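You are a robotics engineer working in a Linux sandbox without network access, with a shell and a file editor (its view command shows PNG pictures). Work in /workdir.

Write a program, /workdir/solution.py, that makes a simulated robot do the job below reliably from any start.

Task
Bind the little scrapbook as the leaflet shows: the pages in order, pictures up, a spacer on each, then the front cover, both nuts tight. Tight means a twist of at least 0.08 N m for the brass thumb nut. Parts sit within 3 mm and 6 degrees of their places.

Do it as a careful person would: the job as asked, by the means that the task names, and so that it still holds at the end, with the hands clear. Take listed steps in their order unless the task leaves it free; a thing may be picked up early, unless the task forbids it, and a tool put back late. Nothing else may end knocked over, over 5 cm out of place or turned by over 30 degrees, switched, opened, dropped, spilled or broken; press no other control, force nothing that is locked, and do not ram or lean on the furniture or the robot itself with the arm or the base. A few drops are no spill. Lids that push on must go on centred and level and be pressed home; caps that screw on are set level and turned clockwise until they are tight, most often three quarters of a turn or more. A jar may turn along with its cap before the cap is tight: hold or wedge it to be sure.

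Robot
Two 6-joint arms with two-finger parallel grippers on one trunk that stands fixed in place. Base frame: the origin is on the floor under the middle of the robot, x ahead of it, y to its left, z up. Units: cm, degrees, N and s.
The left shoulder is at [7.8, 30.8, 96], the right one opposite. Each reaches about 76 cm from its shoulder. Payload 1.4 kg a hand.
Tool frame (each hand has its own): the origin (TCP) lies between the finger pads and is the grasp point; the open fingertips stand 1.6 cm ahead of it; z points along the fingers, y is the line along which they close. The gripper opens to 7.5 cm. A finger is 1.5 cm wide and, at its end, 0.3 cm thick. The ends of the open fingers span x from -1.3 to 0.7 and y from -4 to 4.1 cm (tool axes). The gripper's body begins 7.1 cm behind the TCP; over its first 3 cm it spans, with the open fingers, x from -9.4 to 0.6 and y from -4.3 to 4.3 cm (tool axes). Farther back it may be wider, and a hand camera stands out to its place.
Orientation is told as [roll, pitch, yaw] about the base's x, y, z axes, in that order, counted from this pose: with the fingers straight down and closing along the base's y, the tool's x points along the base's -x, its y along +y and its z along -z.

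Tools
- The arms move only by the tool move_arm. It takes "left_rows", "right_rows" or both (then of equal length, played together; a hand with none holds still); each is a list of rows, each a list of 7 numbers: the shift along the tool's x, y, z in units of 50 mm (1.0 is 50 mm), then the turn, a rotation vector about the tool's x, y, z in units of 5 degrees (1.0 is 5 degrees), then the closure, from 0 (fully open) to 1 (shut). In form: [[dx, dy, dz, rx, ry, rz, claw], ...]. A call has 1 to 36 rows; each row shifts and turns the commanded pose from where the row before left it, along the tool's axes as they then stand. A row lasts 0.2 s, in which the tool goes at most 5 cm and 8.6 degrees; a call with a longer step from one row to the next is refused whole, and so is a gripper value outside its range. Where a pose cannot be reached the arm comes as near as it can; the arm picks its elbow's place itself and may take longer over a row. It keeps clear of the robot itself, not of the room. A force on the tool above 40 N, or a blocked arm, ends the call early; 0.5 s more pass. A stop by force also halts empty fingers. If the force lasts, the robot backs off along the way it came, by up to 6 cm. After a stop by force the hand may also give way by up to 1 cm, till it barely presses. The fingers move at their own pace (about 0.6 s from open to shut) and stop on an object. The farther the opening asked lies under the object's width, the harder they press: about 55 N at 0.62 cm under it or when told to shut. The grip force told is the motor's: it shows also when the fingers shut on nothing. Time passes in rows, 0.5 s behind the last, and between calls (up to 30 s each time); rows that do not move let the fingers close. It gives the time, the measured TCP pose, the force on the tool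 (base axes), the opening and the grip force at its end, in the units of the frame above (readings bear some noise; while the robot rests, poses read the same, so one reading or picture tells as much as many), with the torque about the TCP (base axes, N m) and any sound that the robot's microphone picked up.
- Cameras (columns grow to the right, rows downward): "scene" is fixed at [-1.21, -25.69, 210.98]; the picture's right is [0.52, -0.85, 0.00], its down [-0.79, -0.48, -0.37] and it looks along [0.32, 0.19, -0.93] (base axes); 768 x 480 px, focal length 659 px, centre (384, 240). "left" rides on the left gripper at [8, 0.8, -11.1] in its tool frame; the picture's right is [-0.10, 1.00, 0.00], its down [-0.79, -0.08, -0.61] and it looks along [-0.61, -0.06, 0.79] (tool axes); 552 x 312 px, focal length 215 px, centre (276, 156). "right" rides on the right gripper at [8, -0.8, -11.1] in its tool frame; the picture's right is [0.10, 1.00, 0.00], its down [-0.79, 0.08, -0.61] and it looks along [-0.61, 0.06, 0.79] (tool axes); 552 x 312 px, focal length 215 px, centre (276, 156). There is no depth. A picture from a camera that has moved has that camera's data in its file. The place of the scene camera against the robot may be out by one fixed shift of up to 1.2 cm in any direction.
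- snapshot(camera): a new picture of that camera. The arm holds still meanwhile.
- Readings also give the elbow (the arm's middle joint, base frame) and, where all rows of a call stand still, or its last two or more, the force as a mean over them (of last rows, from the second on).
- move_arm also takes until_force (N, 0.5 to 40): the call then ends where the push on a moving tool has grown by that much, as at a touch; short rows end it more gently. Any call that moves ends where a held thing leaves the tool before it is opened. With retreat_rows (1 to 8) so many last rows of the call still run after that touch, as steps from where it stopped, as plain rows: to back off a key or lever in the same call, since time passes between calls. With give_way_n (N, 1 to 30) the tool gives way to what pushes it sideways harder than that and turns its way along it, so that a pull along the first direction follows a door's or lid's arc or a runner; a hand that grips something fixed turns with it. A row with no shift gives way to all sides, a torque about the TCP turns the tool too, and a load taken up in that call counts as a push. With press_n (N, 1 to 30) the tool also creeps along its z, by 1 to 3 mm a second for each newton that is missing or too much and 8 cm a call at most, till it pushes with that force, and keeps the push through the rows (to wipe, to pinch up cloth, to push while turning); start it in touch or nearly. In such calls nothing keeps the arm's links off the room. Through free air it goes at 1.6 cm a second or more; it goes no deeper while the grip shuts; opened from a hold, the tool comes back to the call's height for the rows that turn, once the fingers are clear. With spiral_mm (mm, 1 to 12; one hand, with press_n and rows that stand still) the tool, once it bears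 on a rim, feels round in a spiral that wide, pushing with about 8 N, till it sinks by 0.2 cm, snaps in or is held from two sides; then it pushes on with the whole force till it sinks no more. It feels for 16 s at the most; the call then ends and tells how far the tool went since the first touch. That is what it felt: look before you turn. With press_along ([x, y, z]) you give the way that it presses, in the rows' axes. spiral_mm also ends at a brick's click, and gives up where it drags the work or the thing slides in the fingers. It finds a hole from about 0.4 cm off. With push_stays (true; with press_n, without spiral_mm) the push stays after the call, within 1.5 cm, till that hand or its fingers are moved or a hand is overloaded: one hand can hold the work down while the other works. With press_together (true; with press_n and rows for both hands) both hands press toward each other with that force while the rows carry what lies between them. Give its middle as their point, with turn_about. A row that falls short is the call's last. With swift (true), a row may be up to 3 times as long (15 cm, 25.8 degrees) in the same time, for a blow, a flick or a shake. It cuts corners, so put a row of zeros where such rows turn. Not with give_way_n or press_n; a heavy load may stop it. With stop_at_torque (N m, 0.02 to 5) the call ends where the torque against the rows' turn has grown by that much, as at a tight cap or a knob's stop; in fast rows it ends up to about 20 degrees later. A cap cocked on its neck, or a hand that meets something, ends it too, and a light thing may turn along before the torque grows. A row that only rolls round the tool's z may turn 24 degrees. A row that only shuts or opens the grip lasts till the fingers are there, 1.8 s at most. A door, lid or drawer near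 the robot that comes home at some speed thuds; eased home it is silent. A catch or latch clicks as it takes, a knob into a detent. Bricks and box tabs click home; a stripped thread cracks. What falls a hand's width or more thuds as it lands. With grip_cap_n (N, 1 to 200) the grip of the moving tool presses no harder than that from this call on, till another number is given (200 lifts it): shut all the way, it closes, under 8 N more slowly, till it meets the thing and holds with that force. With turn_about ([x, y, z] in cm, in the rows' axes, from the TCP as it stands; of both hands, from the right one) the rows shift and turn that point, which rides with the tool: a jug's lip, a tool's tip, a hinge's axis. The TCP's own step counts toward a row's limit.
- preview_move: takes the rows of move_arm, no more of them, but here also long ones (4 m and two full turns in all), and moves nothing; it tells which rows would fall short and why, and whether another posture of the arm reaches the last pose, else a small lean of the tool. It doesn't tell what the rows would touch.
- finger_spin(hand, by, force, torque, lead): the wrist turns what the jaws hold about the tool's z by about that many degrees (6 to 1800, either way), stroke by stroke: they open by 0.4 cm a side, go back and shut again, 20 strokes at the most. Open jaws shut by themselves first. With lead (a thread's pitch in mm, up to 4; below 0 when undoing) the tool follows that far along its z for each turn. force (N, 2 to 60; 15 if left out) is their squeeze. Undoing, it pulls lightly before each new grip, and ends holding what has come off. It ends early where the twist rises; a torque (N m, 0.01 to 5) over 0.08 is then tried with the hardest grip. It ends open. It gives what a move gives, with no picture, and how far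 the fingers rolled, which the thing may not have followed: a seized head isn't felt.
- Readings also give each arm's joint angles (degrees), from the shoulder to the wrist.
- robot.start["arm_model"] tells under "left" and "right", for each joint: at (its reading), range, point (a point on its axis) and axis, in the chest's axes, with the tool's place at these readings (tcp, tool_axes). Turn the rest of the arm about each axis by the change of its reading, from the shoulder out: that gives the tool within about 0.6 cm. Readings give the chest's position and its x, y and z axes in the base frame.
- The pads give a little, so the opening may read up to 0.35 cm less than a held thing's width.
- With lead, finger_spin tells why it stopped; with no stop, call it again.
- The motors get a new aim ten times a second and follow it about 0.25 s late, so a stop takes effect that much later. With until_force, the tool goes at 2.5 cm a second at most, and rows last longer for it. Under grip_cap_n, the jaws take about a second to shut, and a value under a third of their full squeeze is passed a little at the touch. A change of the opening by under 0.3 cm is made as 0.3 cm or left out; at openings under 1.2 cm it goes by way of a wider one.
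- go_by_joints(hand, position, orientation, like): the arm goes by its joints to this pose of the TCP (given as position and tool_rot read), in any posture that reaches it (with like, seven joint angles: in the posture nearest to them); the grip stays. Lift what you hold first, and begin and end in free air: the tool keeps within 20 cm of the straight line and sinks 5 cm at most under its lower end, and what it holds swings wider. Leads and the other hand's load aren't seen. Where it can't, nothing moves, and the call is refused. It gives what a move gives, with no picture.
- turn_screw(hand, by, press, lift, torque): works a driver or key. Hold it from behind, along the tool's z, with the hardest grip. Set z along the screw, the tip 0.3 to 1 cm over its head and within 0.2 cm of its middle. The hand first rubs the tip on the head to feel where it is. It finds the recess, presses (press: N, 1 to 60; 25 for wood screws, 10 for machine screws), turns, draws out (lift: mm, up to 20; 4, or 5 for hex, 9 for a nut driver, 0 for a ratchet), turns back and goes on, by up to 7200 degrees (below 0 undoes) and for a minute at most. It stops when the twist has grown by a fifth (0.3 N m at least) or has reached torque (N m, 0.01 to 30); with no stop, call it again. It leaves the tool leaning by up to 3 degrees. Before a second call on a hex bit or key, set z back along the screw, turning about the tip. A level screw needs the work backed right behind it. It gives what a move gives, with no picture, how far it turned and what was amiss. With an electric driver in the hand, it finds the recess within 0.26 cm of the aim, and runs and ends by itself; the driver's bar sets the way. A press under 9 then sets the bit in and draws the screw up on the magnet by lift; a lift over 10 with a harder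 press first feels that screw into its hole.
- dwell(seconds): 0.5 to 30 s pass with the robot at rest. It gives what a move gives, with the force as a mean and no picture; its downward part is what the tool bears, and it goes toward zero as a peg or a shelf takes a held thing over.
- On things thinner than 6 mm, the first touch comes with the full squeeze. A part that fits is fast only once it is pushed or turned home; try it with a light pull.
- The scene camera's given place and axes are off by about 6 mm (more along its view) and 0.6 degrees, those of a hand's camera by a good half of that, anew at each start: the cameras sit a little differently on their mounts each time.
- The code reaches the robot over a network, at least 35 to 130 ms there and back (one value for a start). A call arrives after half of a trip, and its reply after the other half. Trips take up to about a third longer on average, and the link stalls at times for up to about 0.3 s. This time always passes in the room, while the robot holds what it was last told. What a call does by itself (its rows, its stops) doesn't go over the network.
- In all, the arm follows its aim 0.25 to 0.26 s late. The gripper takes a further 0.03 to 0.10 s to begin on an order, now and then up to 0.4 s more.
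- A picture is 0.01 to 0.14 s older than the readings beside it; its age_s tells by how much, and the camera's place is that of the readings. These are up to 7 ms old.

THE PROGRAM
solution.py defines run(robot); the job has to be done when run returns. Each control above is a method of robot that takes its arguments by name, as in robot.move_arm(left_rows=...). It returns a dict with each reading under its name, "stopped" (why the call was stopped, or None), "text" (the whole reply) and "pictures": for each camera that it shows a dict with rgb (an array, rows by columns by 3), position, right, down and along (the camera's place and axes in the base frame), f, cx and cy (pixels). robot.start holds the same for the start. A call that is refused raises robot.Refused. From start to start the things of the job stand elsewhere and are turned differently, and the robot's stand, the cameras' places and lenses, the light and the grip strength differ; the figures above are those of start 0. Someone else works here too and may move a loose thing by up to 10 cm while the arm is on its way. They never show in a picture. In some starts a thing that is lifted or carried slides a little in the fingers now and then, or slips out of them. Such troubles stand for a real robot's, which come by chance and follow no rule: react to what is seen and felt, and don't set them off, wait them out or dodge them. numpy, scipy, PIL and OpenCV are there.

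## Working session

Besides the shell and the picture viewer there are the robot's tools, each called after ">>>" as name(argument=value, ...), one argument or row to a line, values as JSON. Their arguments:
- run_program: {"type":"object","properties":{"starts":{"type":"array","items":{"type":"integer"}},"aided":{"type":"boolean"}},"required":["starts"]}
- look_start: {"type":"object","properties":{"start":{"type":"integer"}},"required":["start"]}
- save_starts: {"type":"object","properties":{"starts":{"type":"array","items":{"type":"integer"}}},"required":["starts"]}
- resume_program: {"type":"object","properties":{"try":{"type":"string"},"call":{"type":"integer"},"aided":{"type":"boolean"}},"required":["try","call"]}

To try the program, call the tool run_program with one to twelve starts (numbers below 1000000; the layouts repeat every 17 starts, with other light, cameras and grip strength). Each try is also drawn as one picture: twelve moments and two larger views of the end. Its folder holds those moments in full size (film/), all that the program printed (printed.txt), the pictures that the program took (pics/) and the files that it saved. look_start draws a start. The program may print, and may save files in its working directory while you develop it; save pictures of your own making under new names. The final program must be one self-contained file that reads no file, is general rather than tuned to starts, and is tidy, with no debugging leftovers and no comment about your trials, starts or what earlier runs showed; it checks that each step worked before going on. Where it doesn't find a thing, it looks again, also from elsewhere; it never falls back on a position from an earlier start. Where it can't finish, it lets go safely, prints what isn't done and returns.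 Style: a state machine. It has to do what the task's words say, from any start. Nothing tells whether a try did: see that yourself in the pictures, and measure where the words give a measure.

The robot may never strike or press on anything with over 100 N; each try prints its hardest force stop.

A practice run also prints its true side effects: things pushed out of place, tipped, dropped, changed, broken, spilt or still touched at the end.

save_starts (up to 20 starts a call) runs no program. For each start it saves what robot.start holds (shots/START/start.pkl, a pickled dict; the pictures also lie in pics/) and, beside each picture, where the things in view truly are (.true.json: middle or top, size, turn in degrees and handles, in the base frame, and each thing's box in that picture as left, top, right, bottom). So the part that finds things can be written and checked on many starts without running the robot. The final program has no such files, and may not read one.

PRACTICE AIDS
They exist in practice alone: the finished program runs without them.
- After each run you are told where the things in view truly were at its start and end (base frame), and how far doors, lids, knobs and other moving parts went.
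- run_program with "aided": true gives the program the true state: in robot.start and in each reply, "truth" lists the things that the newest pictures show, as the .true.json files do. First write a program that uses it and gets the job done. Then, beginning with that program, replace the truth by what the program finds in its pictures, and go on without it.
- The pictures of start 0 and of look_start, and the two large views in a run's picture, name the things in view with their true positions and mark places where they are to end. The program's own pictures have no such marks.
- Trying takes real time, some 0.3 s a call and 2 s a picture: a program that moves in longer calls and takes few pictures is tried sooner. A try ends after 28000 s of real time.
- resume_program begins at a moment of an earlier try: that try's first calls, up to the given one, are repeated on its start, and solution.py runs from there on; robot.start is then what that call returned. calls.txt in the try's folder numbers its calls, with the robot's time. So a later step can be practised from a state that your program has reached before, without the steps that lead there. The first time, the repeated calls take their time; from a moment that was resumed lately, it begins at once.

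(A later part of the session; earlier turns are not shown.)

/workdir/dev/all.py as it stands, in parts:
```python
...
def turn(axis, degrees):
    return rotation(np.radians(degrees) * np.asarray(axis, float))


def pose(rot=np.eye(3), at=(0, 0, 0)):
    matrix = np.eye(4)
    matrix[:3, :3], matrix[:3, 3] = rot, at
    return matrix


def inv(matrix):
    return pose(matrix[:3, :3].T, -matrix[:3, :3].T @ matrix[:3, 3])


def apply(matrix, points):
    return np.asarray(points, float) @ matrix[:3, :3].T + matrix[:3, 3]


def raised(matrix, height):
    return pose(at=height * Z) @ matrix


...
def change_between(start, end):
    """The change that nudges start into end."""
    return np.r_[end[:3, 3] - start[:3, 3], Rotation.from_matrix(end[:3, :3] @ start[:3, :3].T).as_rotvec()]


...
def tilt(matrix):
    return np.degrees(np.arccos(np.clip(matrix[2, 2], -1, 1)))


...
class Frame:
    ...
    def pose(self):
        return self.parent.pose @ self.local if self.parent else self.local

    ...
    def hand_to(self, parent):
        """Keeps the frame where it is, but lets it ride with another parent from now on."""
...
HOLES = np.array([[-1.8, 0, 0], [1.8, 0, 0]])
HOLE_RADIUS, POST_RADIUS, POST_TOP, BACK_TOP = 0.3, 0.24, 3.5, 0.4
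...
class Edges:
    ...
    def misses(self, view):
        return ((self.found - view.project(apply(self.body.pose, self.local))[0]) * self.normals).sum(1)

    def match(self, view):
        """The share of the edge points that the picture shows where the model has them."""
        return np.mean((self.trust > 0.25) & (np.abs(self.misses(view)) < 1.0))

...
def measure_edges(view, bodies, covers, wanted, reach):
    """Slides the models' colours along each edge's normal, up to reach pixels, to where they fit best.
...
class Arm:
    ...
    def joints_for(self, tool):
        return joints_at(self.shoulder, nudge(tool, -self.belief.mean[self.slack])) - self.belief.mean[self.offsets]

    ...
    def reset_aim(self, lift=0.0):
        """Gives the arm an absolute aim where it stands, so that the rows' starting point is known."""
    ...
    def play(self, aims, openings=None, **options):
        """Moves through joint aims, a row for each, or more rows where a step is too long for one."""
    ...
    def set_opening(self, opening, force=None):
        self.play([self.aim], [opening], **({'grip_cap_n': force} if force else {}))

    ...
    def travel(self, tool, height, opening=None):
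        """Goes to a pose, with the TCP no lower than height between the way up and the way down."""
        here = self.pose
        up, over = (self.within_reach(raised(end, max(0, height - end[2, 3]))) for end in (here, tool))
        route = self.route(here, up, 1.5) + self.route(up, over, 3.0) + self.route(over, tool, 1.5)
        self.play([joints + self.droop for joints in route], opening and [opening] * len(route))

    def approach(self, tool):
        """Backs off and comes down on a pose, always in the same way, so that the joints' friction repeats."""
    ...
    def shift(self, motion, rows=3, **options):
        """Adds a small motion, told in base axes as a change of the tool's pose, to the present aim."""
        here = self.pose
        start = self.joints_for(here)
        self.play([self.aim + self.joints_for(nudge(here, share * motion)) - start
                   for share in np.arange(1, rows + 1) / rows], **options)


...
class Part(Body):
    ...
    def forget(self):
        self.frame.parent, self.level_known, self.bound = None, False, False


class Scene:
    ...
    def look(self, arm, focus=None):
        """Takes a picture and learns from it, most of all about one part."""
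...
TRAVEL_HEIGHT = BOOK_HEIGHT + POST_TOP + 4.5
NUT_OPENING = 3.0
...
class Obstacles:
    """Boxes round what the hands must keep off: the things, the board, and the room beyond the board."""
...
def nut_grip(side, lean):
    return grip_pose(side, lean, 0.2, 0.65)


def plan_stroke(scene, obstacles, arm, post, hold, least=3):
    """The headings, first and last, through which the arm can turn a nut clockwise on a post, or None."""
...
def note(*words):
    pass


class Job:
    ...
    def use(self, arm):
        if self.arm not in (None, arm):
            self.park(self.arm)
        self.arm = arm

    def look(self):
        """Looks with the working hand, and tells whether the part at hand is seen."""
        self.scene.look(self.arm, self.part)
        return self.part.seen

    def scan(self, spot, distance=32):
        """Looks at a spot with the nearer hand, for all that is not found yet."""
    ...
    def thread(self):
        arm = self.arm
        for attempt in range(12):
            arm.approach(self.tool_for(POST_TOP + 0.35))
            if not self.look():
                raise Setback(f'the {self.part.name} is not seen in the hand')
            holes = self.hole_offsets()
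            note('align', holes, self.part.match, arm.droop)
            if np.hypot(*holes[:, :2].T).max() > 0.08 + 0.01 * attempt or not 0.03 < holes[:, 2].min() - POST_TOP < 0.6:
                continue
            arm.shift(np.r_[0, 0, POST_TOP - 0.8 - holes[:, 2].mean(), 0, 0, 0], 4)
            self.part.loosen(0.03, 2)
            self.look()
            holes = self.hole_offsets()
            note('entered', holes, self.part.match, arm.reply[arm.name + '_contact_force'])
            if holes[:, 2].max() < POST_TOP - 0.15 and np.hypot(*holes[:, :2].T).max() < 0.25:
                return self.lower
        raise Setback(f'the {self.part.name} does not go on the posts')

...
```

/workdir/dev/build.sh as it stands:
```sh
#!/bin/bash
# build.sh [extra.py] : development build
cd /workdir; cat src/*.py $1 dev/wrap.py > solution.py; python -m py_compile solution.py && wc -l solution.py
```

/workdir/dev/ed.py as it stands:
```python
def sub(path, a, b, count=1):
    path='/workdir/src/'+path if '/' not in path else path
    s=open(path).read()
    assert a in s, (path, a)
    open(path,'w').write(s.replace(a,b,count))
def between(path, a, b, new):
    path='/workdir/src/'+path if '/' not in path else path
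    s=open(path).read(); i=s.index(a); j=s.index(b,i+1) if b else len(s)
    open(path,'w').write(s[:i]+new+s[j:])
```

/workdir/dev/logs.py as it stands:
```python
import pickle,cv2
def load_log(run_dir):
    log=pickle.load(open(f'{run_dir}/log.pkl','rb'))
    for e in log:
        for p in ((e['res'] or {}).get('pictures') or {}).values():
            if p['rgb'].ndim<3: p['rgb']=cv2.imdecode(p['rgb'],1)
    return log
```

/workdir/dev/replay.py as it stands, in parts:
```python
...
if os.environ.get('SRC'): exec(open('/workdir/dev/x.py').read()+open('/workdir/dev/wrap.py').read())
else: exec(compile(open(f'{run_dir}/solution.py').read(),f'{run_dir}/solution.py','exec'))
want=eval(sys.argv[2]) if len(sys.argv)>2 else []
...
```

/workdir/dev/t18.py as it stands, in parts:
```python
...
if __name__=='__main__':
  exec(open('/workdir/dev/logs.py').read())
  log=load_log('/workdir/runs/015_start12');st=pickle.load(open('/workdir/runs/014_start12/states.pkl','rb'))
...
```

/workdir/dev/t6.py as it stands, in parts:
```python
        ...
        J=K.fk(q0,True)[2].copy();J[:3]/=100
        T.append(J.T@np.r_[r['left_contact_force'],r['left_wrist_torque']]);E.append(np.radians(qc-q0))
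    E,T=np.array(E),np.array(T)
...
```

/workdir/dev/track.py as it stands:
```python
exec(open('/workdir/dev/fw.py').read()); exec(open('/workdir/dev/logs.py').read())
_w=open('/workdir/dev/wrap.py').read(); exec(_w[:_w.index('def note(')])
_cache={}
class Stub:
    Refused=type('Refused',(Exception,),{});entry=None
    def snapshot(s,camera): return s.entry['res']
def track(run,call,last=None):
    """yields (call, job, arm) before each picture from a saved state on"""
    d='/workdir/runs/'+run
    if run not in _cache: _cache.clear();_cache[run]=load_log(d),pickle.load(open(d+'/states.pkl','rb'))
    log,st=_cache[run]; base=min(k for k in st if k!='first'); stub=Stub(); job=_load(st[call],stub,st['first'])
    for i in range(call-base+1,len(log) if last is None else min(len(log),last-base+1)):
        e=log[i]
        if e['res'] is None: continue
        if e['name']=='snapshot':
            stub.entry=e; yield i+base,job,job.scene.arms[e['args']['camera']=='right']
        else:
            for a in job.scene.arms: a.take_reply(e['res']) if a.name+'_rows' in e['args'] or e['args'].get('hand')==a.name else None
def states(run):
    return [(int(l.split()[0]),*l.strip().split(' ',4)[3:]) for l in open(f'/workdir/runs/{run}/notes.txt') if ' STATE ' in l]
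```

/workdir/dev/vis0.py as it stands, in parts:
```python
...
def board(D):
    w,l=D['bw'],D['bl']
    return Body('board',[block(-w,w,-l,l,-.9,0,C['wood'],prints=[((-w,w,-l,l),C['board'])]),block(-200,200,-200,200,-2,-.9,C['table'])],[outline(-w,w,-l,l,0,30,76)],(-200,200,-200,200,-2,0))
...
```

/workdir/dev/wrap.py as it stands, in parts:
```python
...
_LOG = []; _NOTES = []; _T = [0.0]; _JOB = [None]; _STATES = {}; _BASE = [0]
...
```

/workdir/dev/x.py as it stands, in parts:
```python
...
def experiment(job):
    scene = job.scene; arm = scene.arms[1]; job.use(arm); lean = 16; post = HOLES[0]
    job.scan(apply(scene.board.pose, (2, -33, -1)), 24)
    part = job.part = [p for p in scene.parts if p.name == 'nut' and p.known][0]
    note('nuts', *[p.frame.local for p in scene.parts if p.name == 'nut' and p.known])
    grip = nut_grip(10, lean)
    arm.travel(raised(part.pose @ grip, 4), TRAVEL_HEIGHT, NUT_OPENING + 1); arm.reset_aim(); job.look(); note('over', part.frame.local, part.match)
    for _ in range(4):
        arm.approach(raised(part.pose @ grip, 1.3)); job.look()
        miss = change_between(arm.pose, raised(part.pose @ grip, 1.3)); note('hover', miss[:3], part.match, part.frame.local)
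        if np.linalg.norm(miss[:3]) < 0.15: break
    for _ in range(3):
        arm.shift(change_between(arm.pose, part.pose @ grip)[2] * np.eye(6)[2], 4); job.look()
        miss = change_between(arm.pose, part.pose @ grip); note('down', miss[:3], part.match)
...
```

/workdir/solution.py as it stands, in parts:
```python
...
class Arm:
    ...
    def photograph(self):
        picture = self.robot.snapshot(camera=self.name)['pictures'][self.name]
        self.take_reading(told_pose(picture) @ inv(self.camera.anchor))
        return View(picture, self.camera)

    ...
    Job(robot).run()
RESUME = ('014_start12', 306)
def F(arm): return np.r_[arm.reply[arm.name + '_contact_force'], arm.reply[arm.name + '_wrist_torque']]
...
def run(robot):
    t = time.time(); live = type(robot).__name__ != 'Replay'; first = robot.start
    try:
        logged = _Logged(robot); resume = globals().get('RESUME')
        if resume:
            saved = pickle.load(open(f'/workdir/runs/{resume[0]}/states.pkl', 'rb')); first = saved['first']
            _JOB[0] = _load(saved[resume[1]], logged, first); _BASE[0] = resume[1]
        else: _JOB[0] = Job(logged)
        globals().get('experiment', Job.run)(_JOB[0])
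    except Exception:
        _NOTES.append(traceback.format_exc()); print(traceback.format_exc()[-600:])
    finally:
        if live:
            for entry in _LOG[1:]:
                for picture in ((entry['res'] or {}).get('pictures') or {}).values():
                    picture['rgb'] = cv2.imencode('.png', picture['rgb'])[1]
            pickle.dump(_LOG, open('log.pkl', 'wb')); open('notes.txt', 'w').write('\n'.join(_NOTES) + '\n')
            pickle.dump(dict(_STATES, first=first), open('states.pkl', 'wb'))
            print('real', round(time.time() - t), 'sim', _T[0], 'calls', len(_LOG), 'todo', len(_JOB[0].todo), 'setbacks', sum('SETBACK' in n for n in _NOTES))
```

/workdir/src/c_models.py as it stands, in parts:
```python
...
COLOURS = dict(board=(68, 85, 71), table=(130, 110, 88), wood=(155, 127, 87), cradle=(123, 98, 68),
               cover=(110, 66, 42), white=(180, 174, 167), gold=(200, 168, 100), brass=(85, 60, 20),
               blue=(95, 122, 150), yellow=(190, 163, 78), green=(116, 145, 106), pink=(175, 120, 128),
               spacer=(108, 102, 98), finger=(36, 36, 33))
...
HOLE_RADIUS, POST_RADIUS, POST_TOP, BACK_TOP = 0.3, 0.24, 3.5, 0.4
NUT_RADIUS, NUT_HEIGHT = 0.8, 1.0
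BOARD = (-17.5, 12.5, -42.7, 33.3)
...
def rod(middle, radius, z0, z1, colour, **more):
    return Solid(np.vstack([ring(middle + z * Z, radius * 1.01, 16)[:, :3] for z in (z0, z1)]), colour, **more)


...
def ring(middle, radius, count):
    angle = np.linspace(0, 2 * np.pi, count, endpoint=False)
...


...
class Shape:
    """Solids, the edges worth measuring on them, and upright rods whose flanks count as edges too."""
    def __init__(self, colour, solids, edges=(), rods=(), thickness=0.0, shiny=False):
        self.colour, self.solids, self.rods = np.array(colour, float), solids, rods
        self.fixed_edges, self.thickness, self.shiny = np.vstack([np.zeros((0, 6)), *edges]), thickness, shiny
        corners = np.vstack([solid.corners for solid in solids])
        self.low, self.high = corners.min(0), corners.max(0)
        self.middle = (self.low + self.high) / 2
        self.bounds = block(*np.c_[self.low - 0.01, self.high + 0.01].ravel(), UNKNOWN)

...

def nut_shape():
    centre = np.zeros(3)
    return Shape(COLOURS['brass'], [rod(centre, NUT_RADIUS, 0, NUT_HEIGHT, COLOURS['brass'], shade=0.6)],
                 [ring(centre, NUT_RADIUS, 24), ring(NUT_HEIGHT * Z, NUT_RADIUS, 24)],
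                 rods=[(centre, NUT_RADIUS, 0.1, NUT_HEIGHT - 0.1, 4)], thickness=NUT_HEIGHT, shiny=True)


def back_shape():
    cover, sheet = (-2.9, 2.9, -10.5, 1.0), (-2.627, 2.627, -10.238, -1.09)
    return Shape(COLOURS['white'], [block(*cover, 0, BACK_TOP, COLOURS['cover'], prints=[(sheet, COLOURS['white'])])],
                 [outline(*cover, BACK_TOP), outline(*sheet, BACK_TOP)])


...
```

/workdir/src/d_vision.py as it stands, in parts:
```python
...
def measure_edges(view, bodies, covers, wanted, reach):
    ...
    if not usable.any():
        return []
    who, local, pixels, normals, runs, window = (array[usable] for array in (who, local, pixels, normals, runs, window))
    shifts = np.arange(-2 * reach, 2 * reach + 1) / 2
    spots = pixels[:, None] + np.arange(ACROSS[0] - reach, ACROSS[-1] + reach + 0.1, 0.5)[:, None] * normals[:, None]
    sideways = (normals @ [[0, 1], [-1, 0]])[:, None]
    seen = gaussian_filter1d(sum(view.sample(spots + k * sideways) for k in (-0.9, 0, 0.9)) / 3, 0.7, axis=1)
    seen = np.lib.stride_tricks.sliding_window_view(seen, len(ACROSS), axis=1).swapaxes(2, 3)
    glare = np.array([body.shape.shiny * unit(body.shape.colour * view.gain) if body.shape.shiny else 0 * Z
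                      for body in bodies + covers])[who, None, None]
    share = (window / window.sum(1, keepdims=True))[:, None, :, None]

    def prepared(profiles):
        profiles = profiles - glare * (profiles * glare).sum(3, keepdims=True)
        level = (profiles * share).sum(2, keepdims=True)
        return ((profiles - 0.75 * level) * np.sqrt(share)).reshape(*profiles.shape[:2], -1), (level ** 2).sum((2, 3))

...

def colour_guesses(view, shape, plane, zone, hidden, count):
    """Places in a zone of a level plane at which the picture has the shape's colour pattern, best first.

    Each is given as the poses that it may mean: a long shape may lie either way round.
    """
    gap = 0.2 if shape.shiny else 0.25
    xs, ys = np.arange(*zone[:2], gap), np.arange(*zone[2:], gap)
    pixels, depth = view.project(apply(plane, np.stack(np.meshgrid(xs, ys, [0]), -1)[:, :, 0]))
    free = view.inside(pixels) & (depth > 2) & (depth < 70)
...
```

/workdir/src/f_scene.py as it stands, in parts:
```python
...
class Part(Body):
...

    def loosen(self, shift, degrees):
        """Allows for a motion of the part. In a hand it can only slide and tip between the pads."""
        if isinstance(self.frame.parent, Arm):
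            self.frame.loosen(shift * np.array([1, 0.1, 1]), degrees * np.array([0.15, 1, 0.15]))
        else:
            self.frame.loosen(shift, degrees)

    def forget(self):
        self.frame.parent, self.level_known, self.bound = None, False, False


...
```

View /workdir/v/a.png

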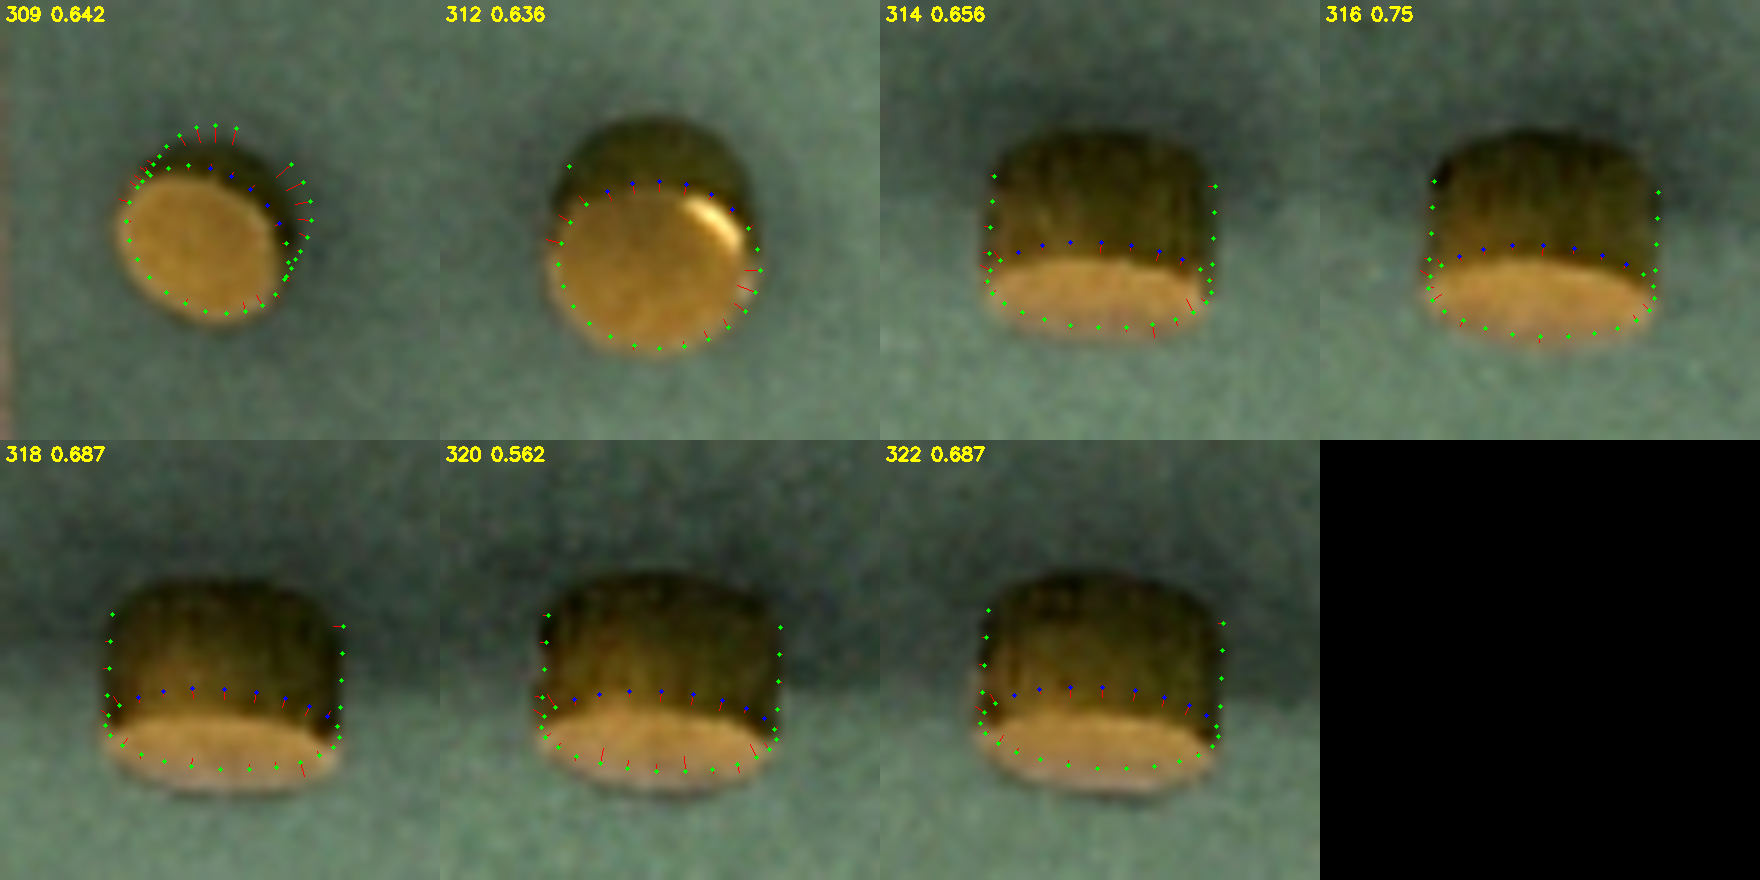

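```bash
cd /workdir && python - <<'E'
exec(open('/workdir/dev/ed.py').read())
between('c_models.py','def nut_shape','def back_shape','''def nut_shape():
    centre = np.zeros(3)
    return Shape(COLOURS['brass'], [rod(centre, NUT_RADIUS, 0, NUT_HEIGHT, COLOURS['brass'], shade=0.6)],
                 [ring(centre, NUT_RADIUS, 24), ring(NUT_HEIGHT * Z, NUT_RADIUS, 24)],
                 rods=[(centre, NUT_RADIUS, 0.1, NUT_HEIGHT - 0.1, 4)], thickness=NUT_HEIGHT)


''')
sub('c_models.py',"        self.middle = (self.low + self.high) / 2\n","        self.middle, self.round = (self.low + self.high) / 2, bool(rods)\n")
sub('c_models.py',"radius * 1.01, 16)","radius * 1.005, 24)")
s=open('src/d_vision.py').read();i=s.index('def colour_guesses');open('src/d_vision.py','w').write(s[:i]+s[i:].replace('shape.shiny','shape.round'))
s=open('src/f_scene.py').read();open('src/f_scene.py','w').write(s.replace('shape.shiny','shape.round'))
between('f_scene.py','    def loosen(self, shift','    def forget','''    def loosen(self, shift, degrees):
        """Allows for a motion of the part: between the pads of a hand, on what it lies on, or freely."""
        if isinstance(self.frame.parent, Arm):
            shares = (1, 0.1, 1), (0.15, 1, 0.15)
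        else:
            shares = ((1, 1, 0), (0, 0, 1)) if self.level_known else (1, 1)
        self.frame.loosen(np.multiply(shift, shares[0]), np.multiply(degrees, shares[1]) * (0.2 if self.shape.round else 1))

''')
E
python dev/t18.py | cut -c1-250
```

```text
309 [(array([  3.19, -40.4 ,  -1.05,  -0.5 ,  -0.04,   0.  ]), np.float64(1.0), True), (array([  1.7 , -32.18,  -1.14,  -0.15,   0.06,   0.  ]), np.float64(1.0), False)]
312 [(array([  3.2 , -40.42,  -1.07,  -0.47,  -0.13,   0.  ]), np.float64(1.0), True), (array([  1.65, -32.2 ,  -1.  ,  -0.06,   0.03,  -0.  ]), np.float64(0.96875), True)]
314 [(array([  3.19, -40.42,  -1.04,  -0.43,   0.4 ,  -0.  ]), np.float64(1.0), True), (array([  1.65, -32.2 ,  -1.01,  -0.05,   0.06,  -0.  ]), np.float64(0.8666666666666667), True)]
316 [(array([  3.18, -40.42,  -1.03,  -0.43,   0.8 ,  -0.  ]), np.float64(0.9459459459459459), True), (array([  1.66, -32.21,  -1.01,  -0.06,   0.05,  -0.  ]), np.float64(0.8444444444444444), True)]
318 [(array([  3.18, -40.41,  -1.03,  -0.35,   0.95,  -0.01]), np.float64(0.8809523809523809), True), (array([  1.66, -32.21,  -1.01,  -0.07,   0.07,  -0.  ]), np.float64(0.8666666666666667), True)]
320 [(array([  3.18, -40.41,  -1.03,  -0.32,   1.05,  -0.01]), np.float64(0.9736842105263158), True), (array([  1.66, -32.21,  -1.01,  -0.08,   0.06,  -0.  ]), np.float64(0.9555555555555556), True)]
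322 [(array([  3.18, -40.41,  -1.03,  -0.3 ,   1.1 ,  -0.01]), np.float64(0.9024390243902439), True), (array([  1.66, -32.21,  -1.01,  -0.09,   0.07,  -0.  ]), np.float64(0.7555555555555555), True)]
```

View /workdir/v/a.png

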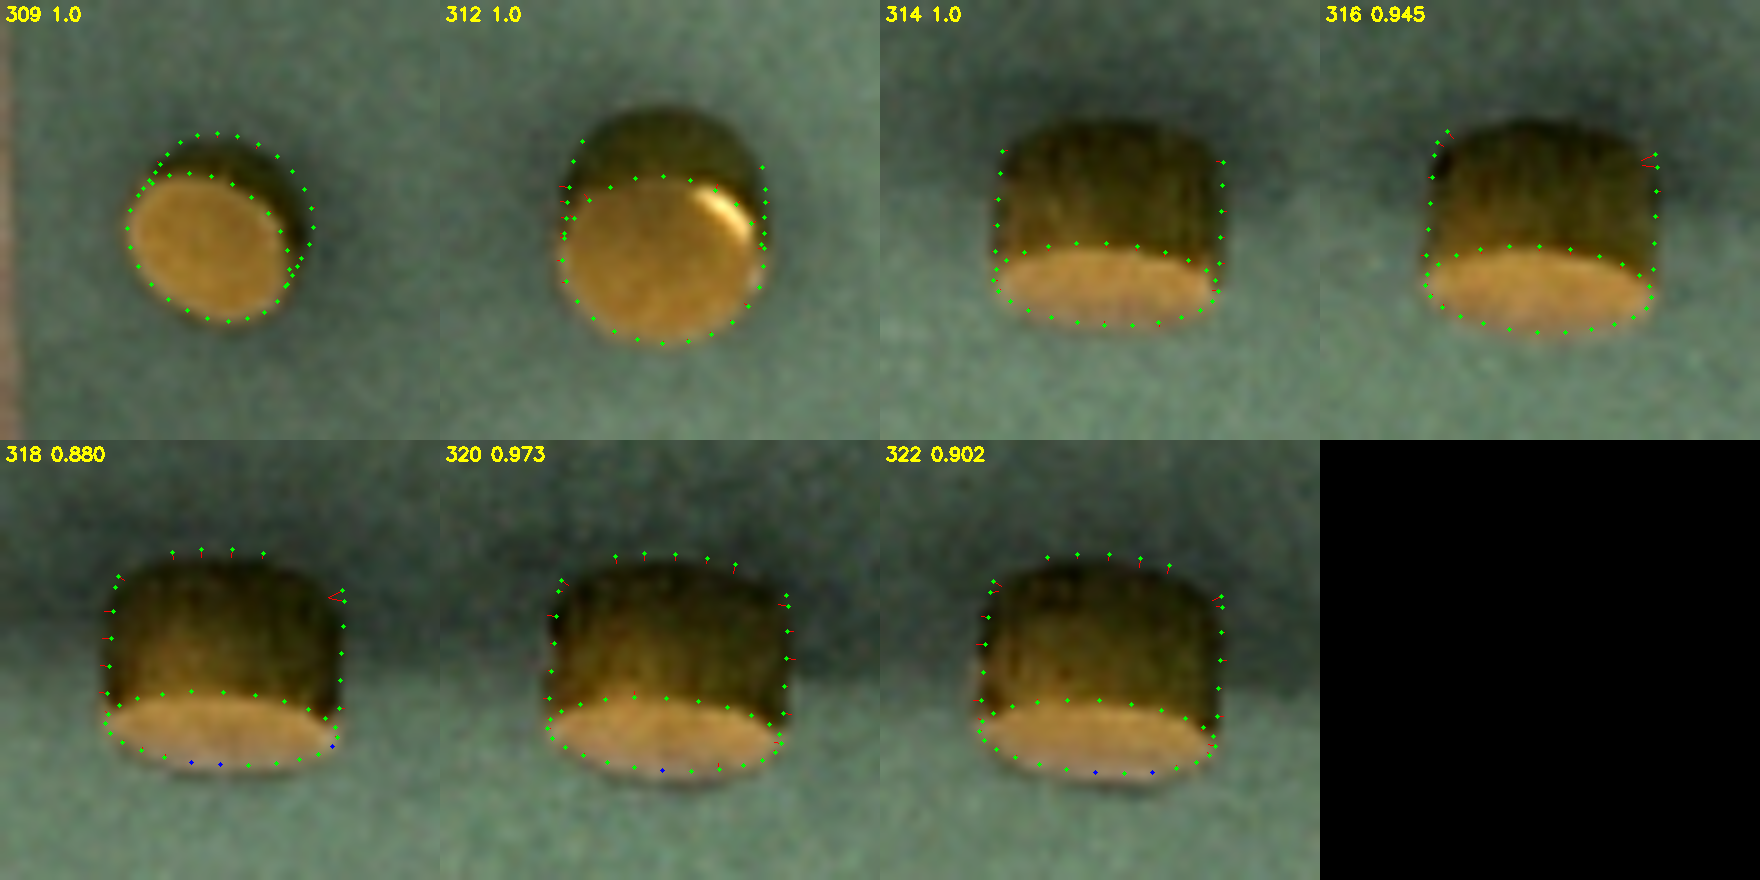

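```bash
cd /workdir && python - <<'E'
exec(open('/workdir/dev/ed.py').read())
between('c_models.py','def nut_shape','def back_shape','''def nut_shape():
    centre = np.zeros(3)
    return Shape(COLOURS['brass'], [rod(centre, NUT_RADIUS, 0.05, NUT_HEIGHT, COLOURS['brass'], shade=0.6)],
                 [ring(0.05 * Z, NUT_RADIUS, 24), ring(NUT_HEIGHT * Z, NUT_RADIUS, 24)],
                 rods=[(centre, NUT_RADIUS, 0.15, NUT_HEIGHT - 0.1, 4)], thickness=NUT_HEIGHT)


''')
sub('c_models.py','NUT_RADIUS, NUT_HEIGHT = 0.8, 1.0','NUT_RADIUS, NUT_HEIGHT = 0.81, 1.0')
E
cat > dev/t19.py <<'E'
exec(open('/workdir/dev/track.py').read())
for shiny in (True,False):
  R=[]
  for run in ('014_start12','014_start2','013_start8'):
    for call,state,name in states(run)[::2]:
      if state not in('thread','carry'): continue
      for k,(c,job,arm) in enumerate(track(run,call)):
        if arm.width>7 or k>2: break
        sc=job.scene;sc.fixture[3].shape.shiny=shiny;view=sc.look(arm,job.part)
        for e in measure_edges(view,sc.bodies,sc.covers,[sc.fixture[3]],2):
            m=e.misses(view);ok=e.trust>.25;R.append((e.match(view),np.median(abs(m[ok])),len(m)))
  R=np.array(R);print(shiny,len(R),R.mean(0),np.percentile(R[:,0],[0,10,50]))
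E
python dev/t19.py; sed -i 's/^    grip = nut_grip(10, lean)/    part.level_known = False; part.frame.loosen(0.1, 0); grip = nut_grip(10, lean)/' dev/x.py; dev/build.sh dev/x.py
```

```text
True 44 [ 0.83  0.27 30.73] [0.38 0.67 0.86]
False 44 [ 0.83  0.33 30.64] [0.38 0.64 0.86]
1467 solution.py
```

>>> resume_program(
  try="014_start12",
  call=306,
)

```text
start 12: the program ran to its end; ended at 483 s after 55 calls; force stops 0; side effects: none; picture: runs/016_start12/film.png
truly, at the start (base frame, cm): blue scrapbook page middle [32.0, 20.0, 75.7], turned -90.0 degrees; grey spacer strip middle [31.5, -8.5, 75.5], turned -90.0 degrees; yellow scrapbook page middle [41.2, 34.5, 75.7], turned -90.0 degrees; grey spacer strip middle [31.5, -14.0, 75.5], turned -90.0 degrees; green scrapbook page middle [41.2, 20.0, 75.7], turned -90.0 degrees; grey spacer strip middle [31.5, -19.5, 75.5], turned -90.0 degrees; pink scrapbook page middle [32.0, 34.5, 75.7], turned -90.0 degrees; grey spacer strip middle [31.5, -25.0, 75.5], turned -90.0 degrees; scrapbook front middle [41.2, -11.6, 75.6], turned -90.0 degrees; brass thumb nut middle [41.2, -22.5, 74.9], turned -90.0 degrees; brass thumb nut middle [42.7, -30.7, 74.9], turned -43.0 degrees; scrapbook back middle [39.5, 4.9, 77.1], turned -90.0 degrees; green craft board middle [37.0, 5.0, 74.6], turned -90.0 degrees
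truly, at the end (base frame, cm): blue scrapbook page middle [39.3, 5.1, 76.0], turned -92.0 degrees; grey spacer strip middle [39.4, 9.8, 76.1], turned -92.0 degrees; yellow scrapbook page middle [39.3, 5.1, 76.5], turned -92.0 degrees; grey spacer strip middle [39.4, 9.8, 76.6], turned -90.0 degrees; green scrapbook page middle [39.3, 5.1, 77.0], turned -92.0 degrees; grey spacer strip middle [39.4, 9.8, 77.1], turned -92.0 degrees; pink scrapbook page middle [39.3, 5.1, 77.6], turned -91.0 degrees; grey spacer strip middle [39.5, 9.8, 77.6], turned 90.0 degrees; scrapbook front middle [39.5, 5.1, 78.0], turned -90.0 degrees; brass thumb nut middle [41.2, -22.5, 74.9], turned -90.0 degrees; brass thumb nut middle [37.4, 10.3, 79.1], turned -139.0 degrees; scrapbook back middle [39.5, 5.0, 77.1], turned -90.0 degrees; green craft board middle [37.0, 5.0, 74.6], turned -90.0 degrees; scrapbook leaflet middle [70.7, 3.9, 86.8], turned -79.0 degrees; orange t-shirt middle [51.1, 63.7, 77.3], its own corners (two of the hem, then the upper outer ends) [[43.8, 63.7, 73.6], [51.0, 65.1, 73.6], [56.4, 54.4, 73.6], [46.2, 72.1, 73.6]], the middle of its top edge [59.0, 62.8, 74.2], 19% lying open
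real 180 sim 483.2 calls 56 todo 0 setbacks 0
```

```bash
cd /workdir && r=$(ls -d runs/* | tail -1); echo $r; cut -c1-170 $r/notes.txt
```

```text
runs/016_start12
309 400s scan True []
309 400s nuts [3.19 -40.40 -1.07 -0.36 0.06 0.00] [1.83 -32.15 -1.40 -0.10 0.06 0.00]
312 403s over [3.12 -40.47 -1.00 -0.05 0.02 -0.00] 0.94
314 406s hover [0.02 0.23 0.14] 0.98 [3.13 -40.45 -1.00 -0.04 0.01 -0.00]
316 408s hover [0.16 0.02 -0.03] 0.98 [3.14 -40.44 -1.00 -0.05 -0.00 -0.00]
318 410s hover [-0.09 0.07 -0.00] 0.93 [3.14 -40.43 -1.00 -0.05 -0.00 -0.00]
320 412s down [-0.13 -0.01 -0.05] 0.84
322 414s shut 1.57 [3.15 -40.43 -1.00 -0.04 -0.01 -0.00] 0.61
324 416s lifted [0.08 0.02 0.06 0.06 -0.15 0.29] 0.90
324 416s stroke 140 -40
327 424s above [0.73 -0.40 5.55] 0.70
329 428s align [0.17 -0.01 3.96] 0.77 0.26
331 430s align [-0.02 -0.01 3.41] 0.41 0.07
333 435s align [0.10 0.23 4.16] 0.81 0.41
335 439s align [-0.10 -0.09 3.43] 0.67 1.16
337 443s align [0.05 0.10 3.81] 0.74 0.60
339 447s align [0.10 -0.04 3.70] 0.73 0.38
341 449s press [0.02 -0.10 3.19] 0.56 [-0.50 1.10 0.30 -0.02 0.03 -0.02]
343 451s press [-0.00 -0.09 3.17] 0.52 [0.20 0.00 2.40 -0.05 0.05 0.00]
345 454s press [-0.01 -0.11 3.02] 0.35 [0.40 -1.30 4.40 -0.01 0.05 0.01]
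345 454s STATE set 140 -40
345 454s STATE set 140 -40
347 457s turn [0.12 -0.39 3.38] 0.64 [2.60 1.60 5.40 -0.02 0.11 0.03] 0
349 461s turn [-0.10 -0.43 3.32] 0.59 [1.60 1.30 5.70 -0.02 0.05 0.01] 0
351 464s turn [-0.36 -0.28 3.24] 0.50 [-0.60 -3.20 4.60 -0.03 0.04 0.04] 0
353 468s turn [0.00 0.28 3.16] 0.65 [-2.00 -2.70 0.90 -0.01 0.01 0.06] 0
355 471s turn [0.21 0.24 3.11] 0.70 [-2.20 -4.20 3.10 0.04 -0.02 0.05] 0
357 476s turn [-0.12 0.40 2.72] 0.86 [-1.10 -3.00 1.90 0.04 0.04 0.05] 0
359 479s open [-0.22 0.52 2.59] 0.65
361 483s up [0.18 0.32 2.59] 0.81
```

```bash
cd /workdir && cat > dev/crops.py <<'E'
"""crops.py RUN calls box scale cols [gain]"""
import sys,numpy as np
exec(open('/workdir/dev/logs.py').read())
d='/workdir/runs/'+sys.argv[1];L=load_log(d);base=int(open(d+'/notes.txt').readline().split()[0]) if False else None
src=open(d+'/solution.py').read();base=int(src.split('RESUME = (')[1].split(',')[1].split(')')[0]) if 'RESUME = (' in src else 0
box=eval(sys.argv[3]);S=float(sys.argv[4]);cols=int(sys.argv[5]);g=float(sys.argv[6]) if len(sys.argv)>6 else 1.3;ims=[]
for c in eval(sys.argv[2]):
    if L[c-base]['name']!='snapshot': continue
    im=list(L[c-base]['res']['pictures'].values())[0]['rgb'][box[1]:box[3],box[0]:box[2],::-1]
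    im=cv2.resize(np.clip(im*g,0,255).astype('uint8'),None,fx=S,fy=S,interpolation=cv2.INTER_CUBIC);cv2.putText(im,str(c),(5,20),0,.6,(0,255,255),2);ims.append(im)
while len(ims)%cols: ims.append(ims[0]*0)
cv2.imwrite('/workdir/v/a.png',np.vstack([np.hstack(ims[i:i+cols]) for i in range(0,len(ims),cols)]))
E
python dev/crops.py 016_start12 "range(327,362)" "(240,75,320,155)" 3.2 6
```

```text
(no output)
```

View /workdir/v/a.png

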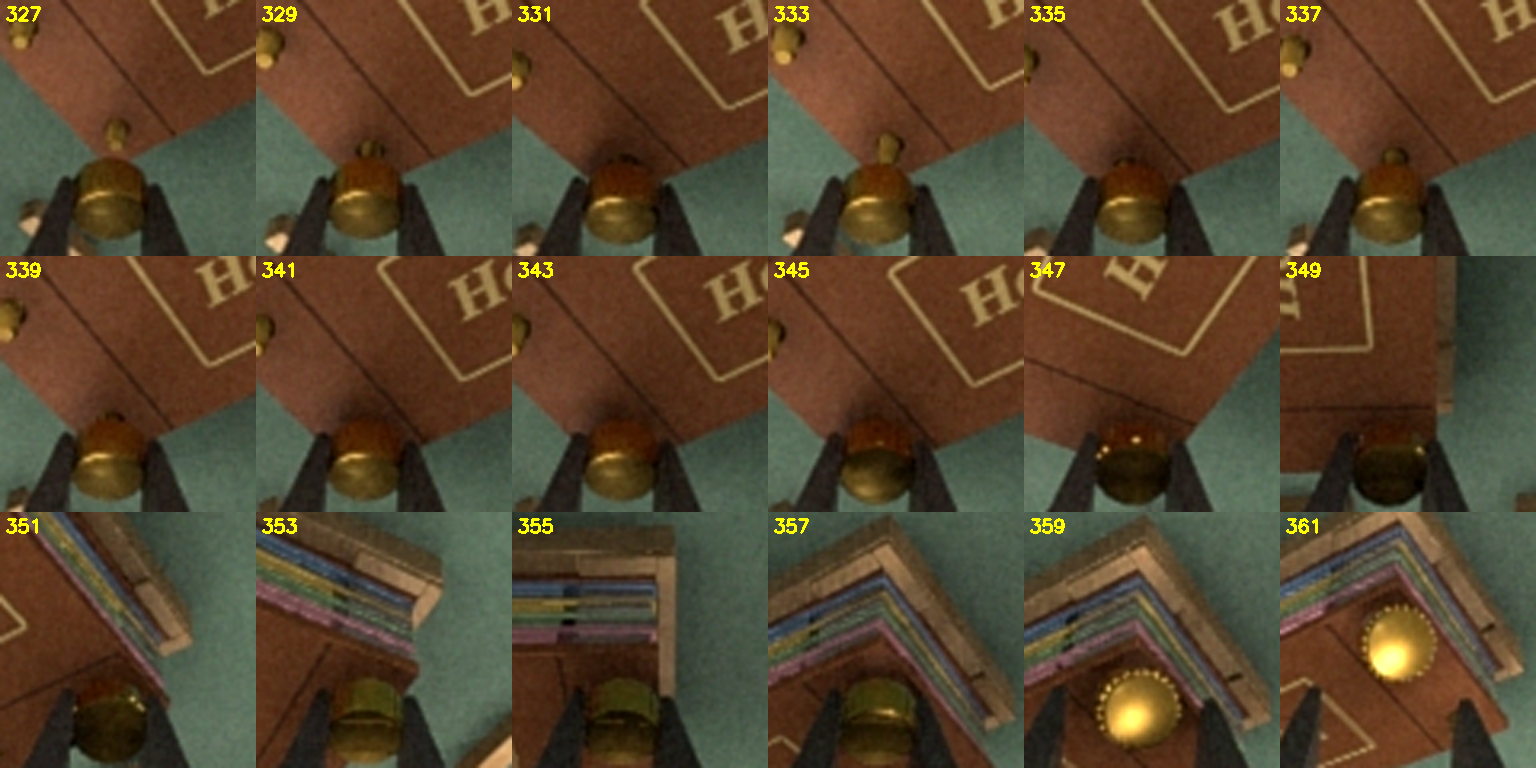

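```bash
cd /workdir && cat > dev/x.py <<'E'
RESUME = ('014_start12', 306)
def F(arm): return np.r_[arm.reply[arm.name + '_contact_force'], arm.reply[arm.name + '_wrist_torque']]
def truth(job):
    things = _LOG[-1]['res'].get('truth') or []
    if isinstance(things, dict): things = things['things']
    nut = [t for t in things if 'nut' in t['name']]
    nut = max(nut, key=lambda t: t['centre'][2]) if nut else None
    back = [t['centre'] for t in things if 'back' in t['name']]
    return nut and ('T', nut['centre'], nut['yaw'], nut['tilt'], back)
def experiment(job):
    scene = job.scene; arm = scene.arms[1]; job.use(arm); lean = 16; post = HOLES[0]
    for p in scene.parts[-2:]: p.forget()
    job.scan(apply(scene.board.pose, (2, -33, -1)), 24)
    part = job.part = [p for p in scene.parts if p.name == 'nut' and p.known][0]
    grip = nut_grip(10, lean)
    arm.travel(raised(part.pose @ grip, 4), TRAVEL_HEIGHT, NUT_OPENING + 1); arm.reset_aim(); job.look(); note('over', part.frame.local, part.match)
    for _ in range(4):
        arm.approach(raised(part.pose @ grip, 1.3)); job.look()
        miss = change_between(arm.pose, raised(part.pose @ grip, 1.3)); note('hover', miss[:3], part.match, part.frame.local)
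        if np.linalg.norm(miss[:3]) < 0.15: break
    for _ in range(3):
        arm.shift(change_between(arm.pose, part.pose @ grip)[2] * np.eye(6)[2], 4); job.look()
        miss = change_between(arm.pose, part.pose @ grip); note('down', miss[:3], part.match)
        if miss[2] > -0.12: break
    arm.set_opening(0, 45); part.frame.loosen((0.1, 0.1, 0.01), 0); job.look(); note('shut', arm.width, part.frame.local, part.match, truth(job))
    part.frame.hand_to(arm); arm.shift(np.r_[0, 0, 2.6, 0, 0, 0], 4); job.look(); note('lifted', inv(part.frame.local) @ inv(grip), part.match, truth(job), np.sqrt(np.diag(scene.belief.cov)[part.frame.slot]))
    held = part.frame.local; part.forget(); job.part = None
    hold = pose(turn(Z, -10)) @ inv(held)
    obstacles = Obstacles(scene, part); obstacles.high[(obstacles.high[:, 2] > 3.3) & (obstacles.high[:, 2] < 4), 2] = 0
    first, last = plan_stroke(scene, obstacles, arm, post, hold, 8); first = min(first, last + 140); note('stroke', first, last)
    def tool_for(side, height): return scene.book.pose @ pose(turn(Z, side - 10), post + height * Z) @ inv(held)
    def look(tag):
        scene.look(arm); place = inv(scene.book.pose) @ arm.pose @ held; o = place[:3, 3] - post
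        note(tag, o, tilt(place), F(arm), truth(job)); return o
    arm.travel(tool_for(first, POST_TOP + 2), TRAVEL_HEIGHT); arm.reset_aim(); look('above')
    for attempt in range(10):
        arm.approach(tool_for(first, POST_TOP + 0.35)); o = look('align')
        if np.hypot(*o[:2]) < 0.05 + 0.005 * attempt and 0.05 < o[2] - POST_TOP < 0.6: break
    for k in range(3):
        arm.shift(np.r_[0, 0, -0.5, 0, 0, 0], 3); look('press')
    job.first, job.last, job.post, job.lean, job.held = first, last, post, lean, held
    note('STATE', 'set', first, last)
    centre = apply(scene.book.pose, post)
    for k in range(4):
        here = arm.pose; start = arm.joints_for(here)
        about = lambda a: pose(at=centre) @ pose(turn(Z, a)) @ pose(at=-centre) @ here
        arm.play([arm.aim + arm.joints_for(about(-a)) - start for a in np.linspace(0, (first - last) / 4, 6)[1:]])
        look('turn')
    note('STATE', 'turned', first, last)
    arm.set_opening(NUT_OPENING); look('open')
    arm.shift(np.r_[0, 0, 3, 0, 0, 0], 4); look('up')
E
dev/build.sh dev/x.py
```

```text
1478 solution.py
```

>>> resume_program(
  try="014_start12",
  call=306,
  aided=true,
)

```text
start 12: the program ran to its end; ended at 442 s after 41 calls; force stops 0; side effects: none; picture: runs/017_start12/film.png
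truly, at the start (base frame, cm): blue scrapbook page middle [32.0, 20.0, 75.7], turned -90.0 degrees; grey spacer strip middle [31.5, -8.5, 75.5], turned -90.0 degrees; yellow scrapbook page middle [41.2, 34.5, 75.7], turned -90.0 degrees; grey spacer strip middle [31.5, -14.0, 75.5], turned -90.0 degrees; green scrapbook page middle [41.2, 20.0, 75.7], turned -90.0 degrees; grey spacer strip middle [31.5, -19.5, 75.5], turned -90.0 degrees; pink scrapbook page middle [32.0, 34.5, 75.7], turned -90.0 degrees; grey spacer strip middle [31.5, -25.0, 75.5], turned -90.0 degrees; scrapbook front middle [41.2, -11.6, 75.6], turned -90.0 degrees; brass thumb nut middle [41.2, -22.5, 74.9], turned -90.0 degrees; brass thumb nut middle [42.7, -30.7, 74.9], turned -43.0 degrees; scrapbook back middle [39.5, 4.9, 77.1], turned -90.0 degrees; green craft board middle [37.0, 5.0, 74.6], turned -90.0 degrees
truly, at the end (base frame, cm): blue scrapbook page middle [39.5, 5.0, 76.0], turned -90.0 degrees; grey spacer strip middle [39.5, 9.7, 76.1], turned -90.0 degrees; yellow scrapbook page middle [39.4, 5.0, 76.5], turned -91.0 degrees; grey spacer strip middle [39.5, 9.7, 76.6], turned -89.0 degrees; green scrapbook page middle [39.4, 5.0, 77.0], turned -91.0 degrees; grey spacer strip middle [39.5, 9.7, 77.1], turned -90.0 degrees; pink scrapbook page middle [39.3, 5.0, 77.6], turned -92.0 degrees; grey spacer strip middle [39.5, 9.7, 77.7], turned 91.0 degrees; scrapbook front middle [39.5, 5.0, 78.0], turned -90.0 degrees; brass thumb nut middle [41.2, -22.5, 74.9], turned -90.0 degrees; brass thumb nut middle [37.7, 9.7, 79.2], turned -93.0 degrees; scrapbook back middle [39.5, 5.0, 77.1], turned -90.0 degrees; green craft board middle [37.0, 5.0, 74.6], turned -90.0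 degrees; scrapbook leaflet middle [70.7, 3.9, 86.8], turned -79.0 degrees; orange t-shirt middle [51.1, 63.7, 77.3], its own corners (two of the hem, then the upper outer ends) [[43.8, 63.7, 73.6], [51.0, 65.1, 73.6], [56.4, 54.4, 73.6], [46.2, 72.1, 73.6]], the middle of its top edge [59.0, 62.8, 74.2], 19% lying open
real 103 sim 441.8 calls 42 todo 0 setbacks 0
```

```bash
cd /workdir && r=$(ls -d runs/* | tail -1); echo $r; cut -c1-170 $r/notes.txt
```

```text
runs/017_start12
309 400s scan True []
312 403s over [3.36 -40.47 -1.28 0.02 -0.05 -0.00] 0.97
314 406s hover [-0.13 0.21 0.26] 0.91 [3.21 -40.44 -1.01 0.01 0.01 -0.00]
316 408s hover [0.11 0.01 -0.03] 0.98 [3.21 -40.43 -1.01 -0.01 0.05 0.00]
318 410s down [0.04 -0.07 -0.06] 0.86
320 411s shut 1.50 [3.22 -40.37 -1.01 0.01 0.06 0.00] 0.67 ('T', [41.2, -22.5, 74.9], -90.0, 0, [[39.5, 4.9, 77.1]])
322 412s lifted [-0.06 -0.01 0.07 -0.04 -0.03 -0.02] 0.89 ('T', [41.9, -30.6, 76.1], -43.0, 2, [[39.5, 4.9, 77.1]]) [0.04 0.02 0.07 0.01 0.01 0.00]
322 412s stroke 100 -40
325 418s above [0.54 -0.39 5.86] 0.79 [-0.70 0.20 -1.80 -0.01 -0.01 -0.02] ('T', [38.2, 9.2, 81.9], 46.0, 1, [[39.5, 4.9, 77.1]])
327 420s align [0.19 -0.09 3.93] 0.24 [-0.40 0.00 1.20 -0.02 0.02 -0.02] ('T', [37.8, 9.5, 79.9], 46.0, 0, [[39.5, 4.9, 77.1]])
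329 422s align [0.00 0.02 3.85] 0.07 [0.50 -0.20 1.10 -0.02 0.02 -0.03] ('T', [37.7, 9.6, 79.9], 46.0, 0, [[39.5, 4.9, 77.1]])
331 424s press [-0.02 0.16 3.43] 0.08 [0.20 -0.70 0.50 -0.05 0.02 -0.02] ('T', [37.7, 9.7, 79.4], 46.0, 0, [[39.5, 4.9, 77.1]])
333 426s press [-0.02 0.14 3.28] 0.09 [1.20 1.60 5.10 -0.02 0.02 0.00] ('T', [37.7, 9.7, 79.3], 46.0, 0, [[39.5, 4.9, 77.1]])
335 428s press [-0.01 0.15 3.27] 0.15 [1.10 0.80 7.70 -0.09 0.04 -0.03] ('T', [37.7, 9.7, 79.3], 46.0, 0, [[39.5, 4.9, 77.1]])
335 428s STATE set 100 -40
337 430s turn [0.07 0.13 3.27] 0.13 [2.00 1.30 6.70 -0.04 0.05 0.09] ('T', [37.7, 9.7, 79.3], 12.0, 0, [[39.5, 5.0, 77.1]])
339 434s turn [0.11 0.10 3.26] 0.55 [-2.80 -4.90 4.70 -0.02 0.04 0.09] ('T', [37.7, 9.7, 79.3], -23.0, 0, [[39.5, 5.0, 77.1]])
341 437s turn [0.14 0.05 3.24] 0.38 [-2.00 -5.20 3.80 0.11 -0.05 0.03] ('T', [37.7, 9.8, 79.2], -58.0, 0, [[39.5, 5.0, 77.2]])
343 439s turn [0.11 -0.04 3.23] 0.44 [-1.80 -4.80 3.80 0.06 0.02 0.07] ('T', [37.7, 9.8, 79.2], -93.0, 0, [[39.5, 5.0, 77.2]])
343 439s STATE turned 100 -40
345 440s open [0.06 -0.06 2.62] 0.81 [-0.80 -2.00 1.10 -0.02 -0.04 0.00] ('T', [37.7, 9.7, 79.2], -93.0, 0, [[39.5, 5.0, 77.1]])
347 442s up [0.04 -0.01 4.52] 1.06 [-1.80 -2.90 -0.10 -0.02 -0.02 0.01] ('T', [37.7, 9.7, 79.2], -93.0, 0, [[39.5, 5.0, 77.1]])
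```

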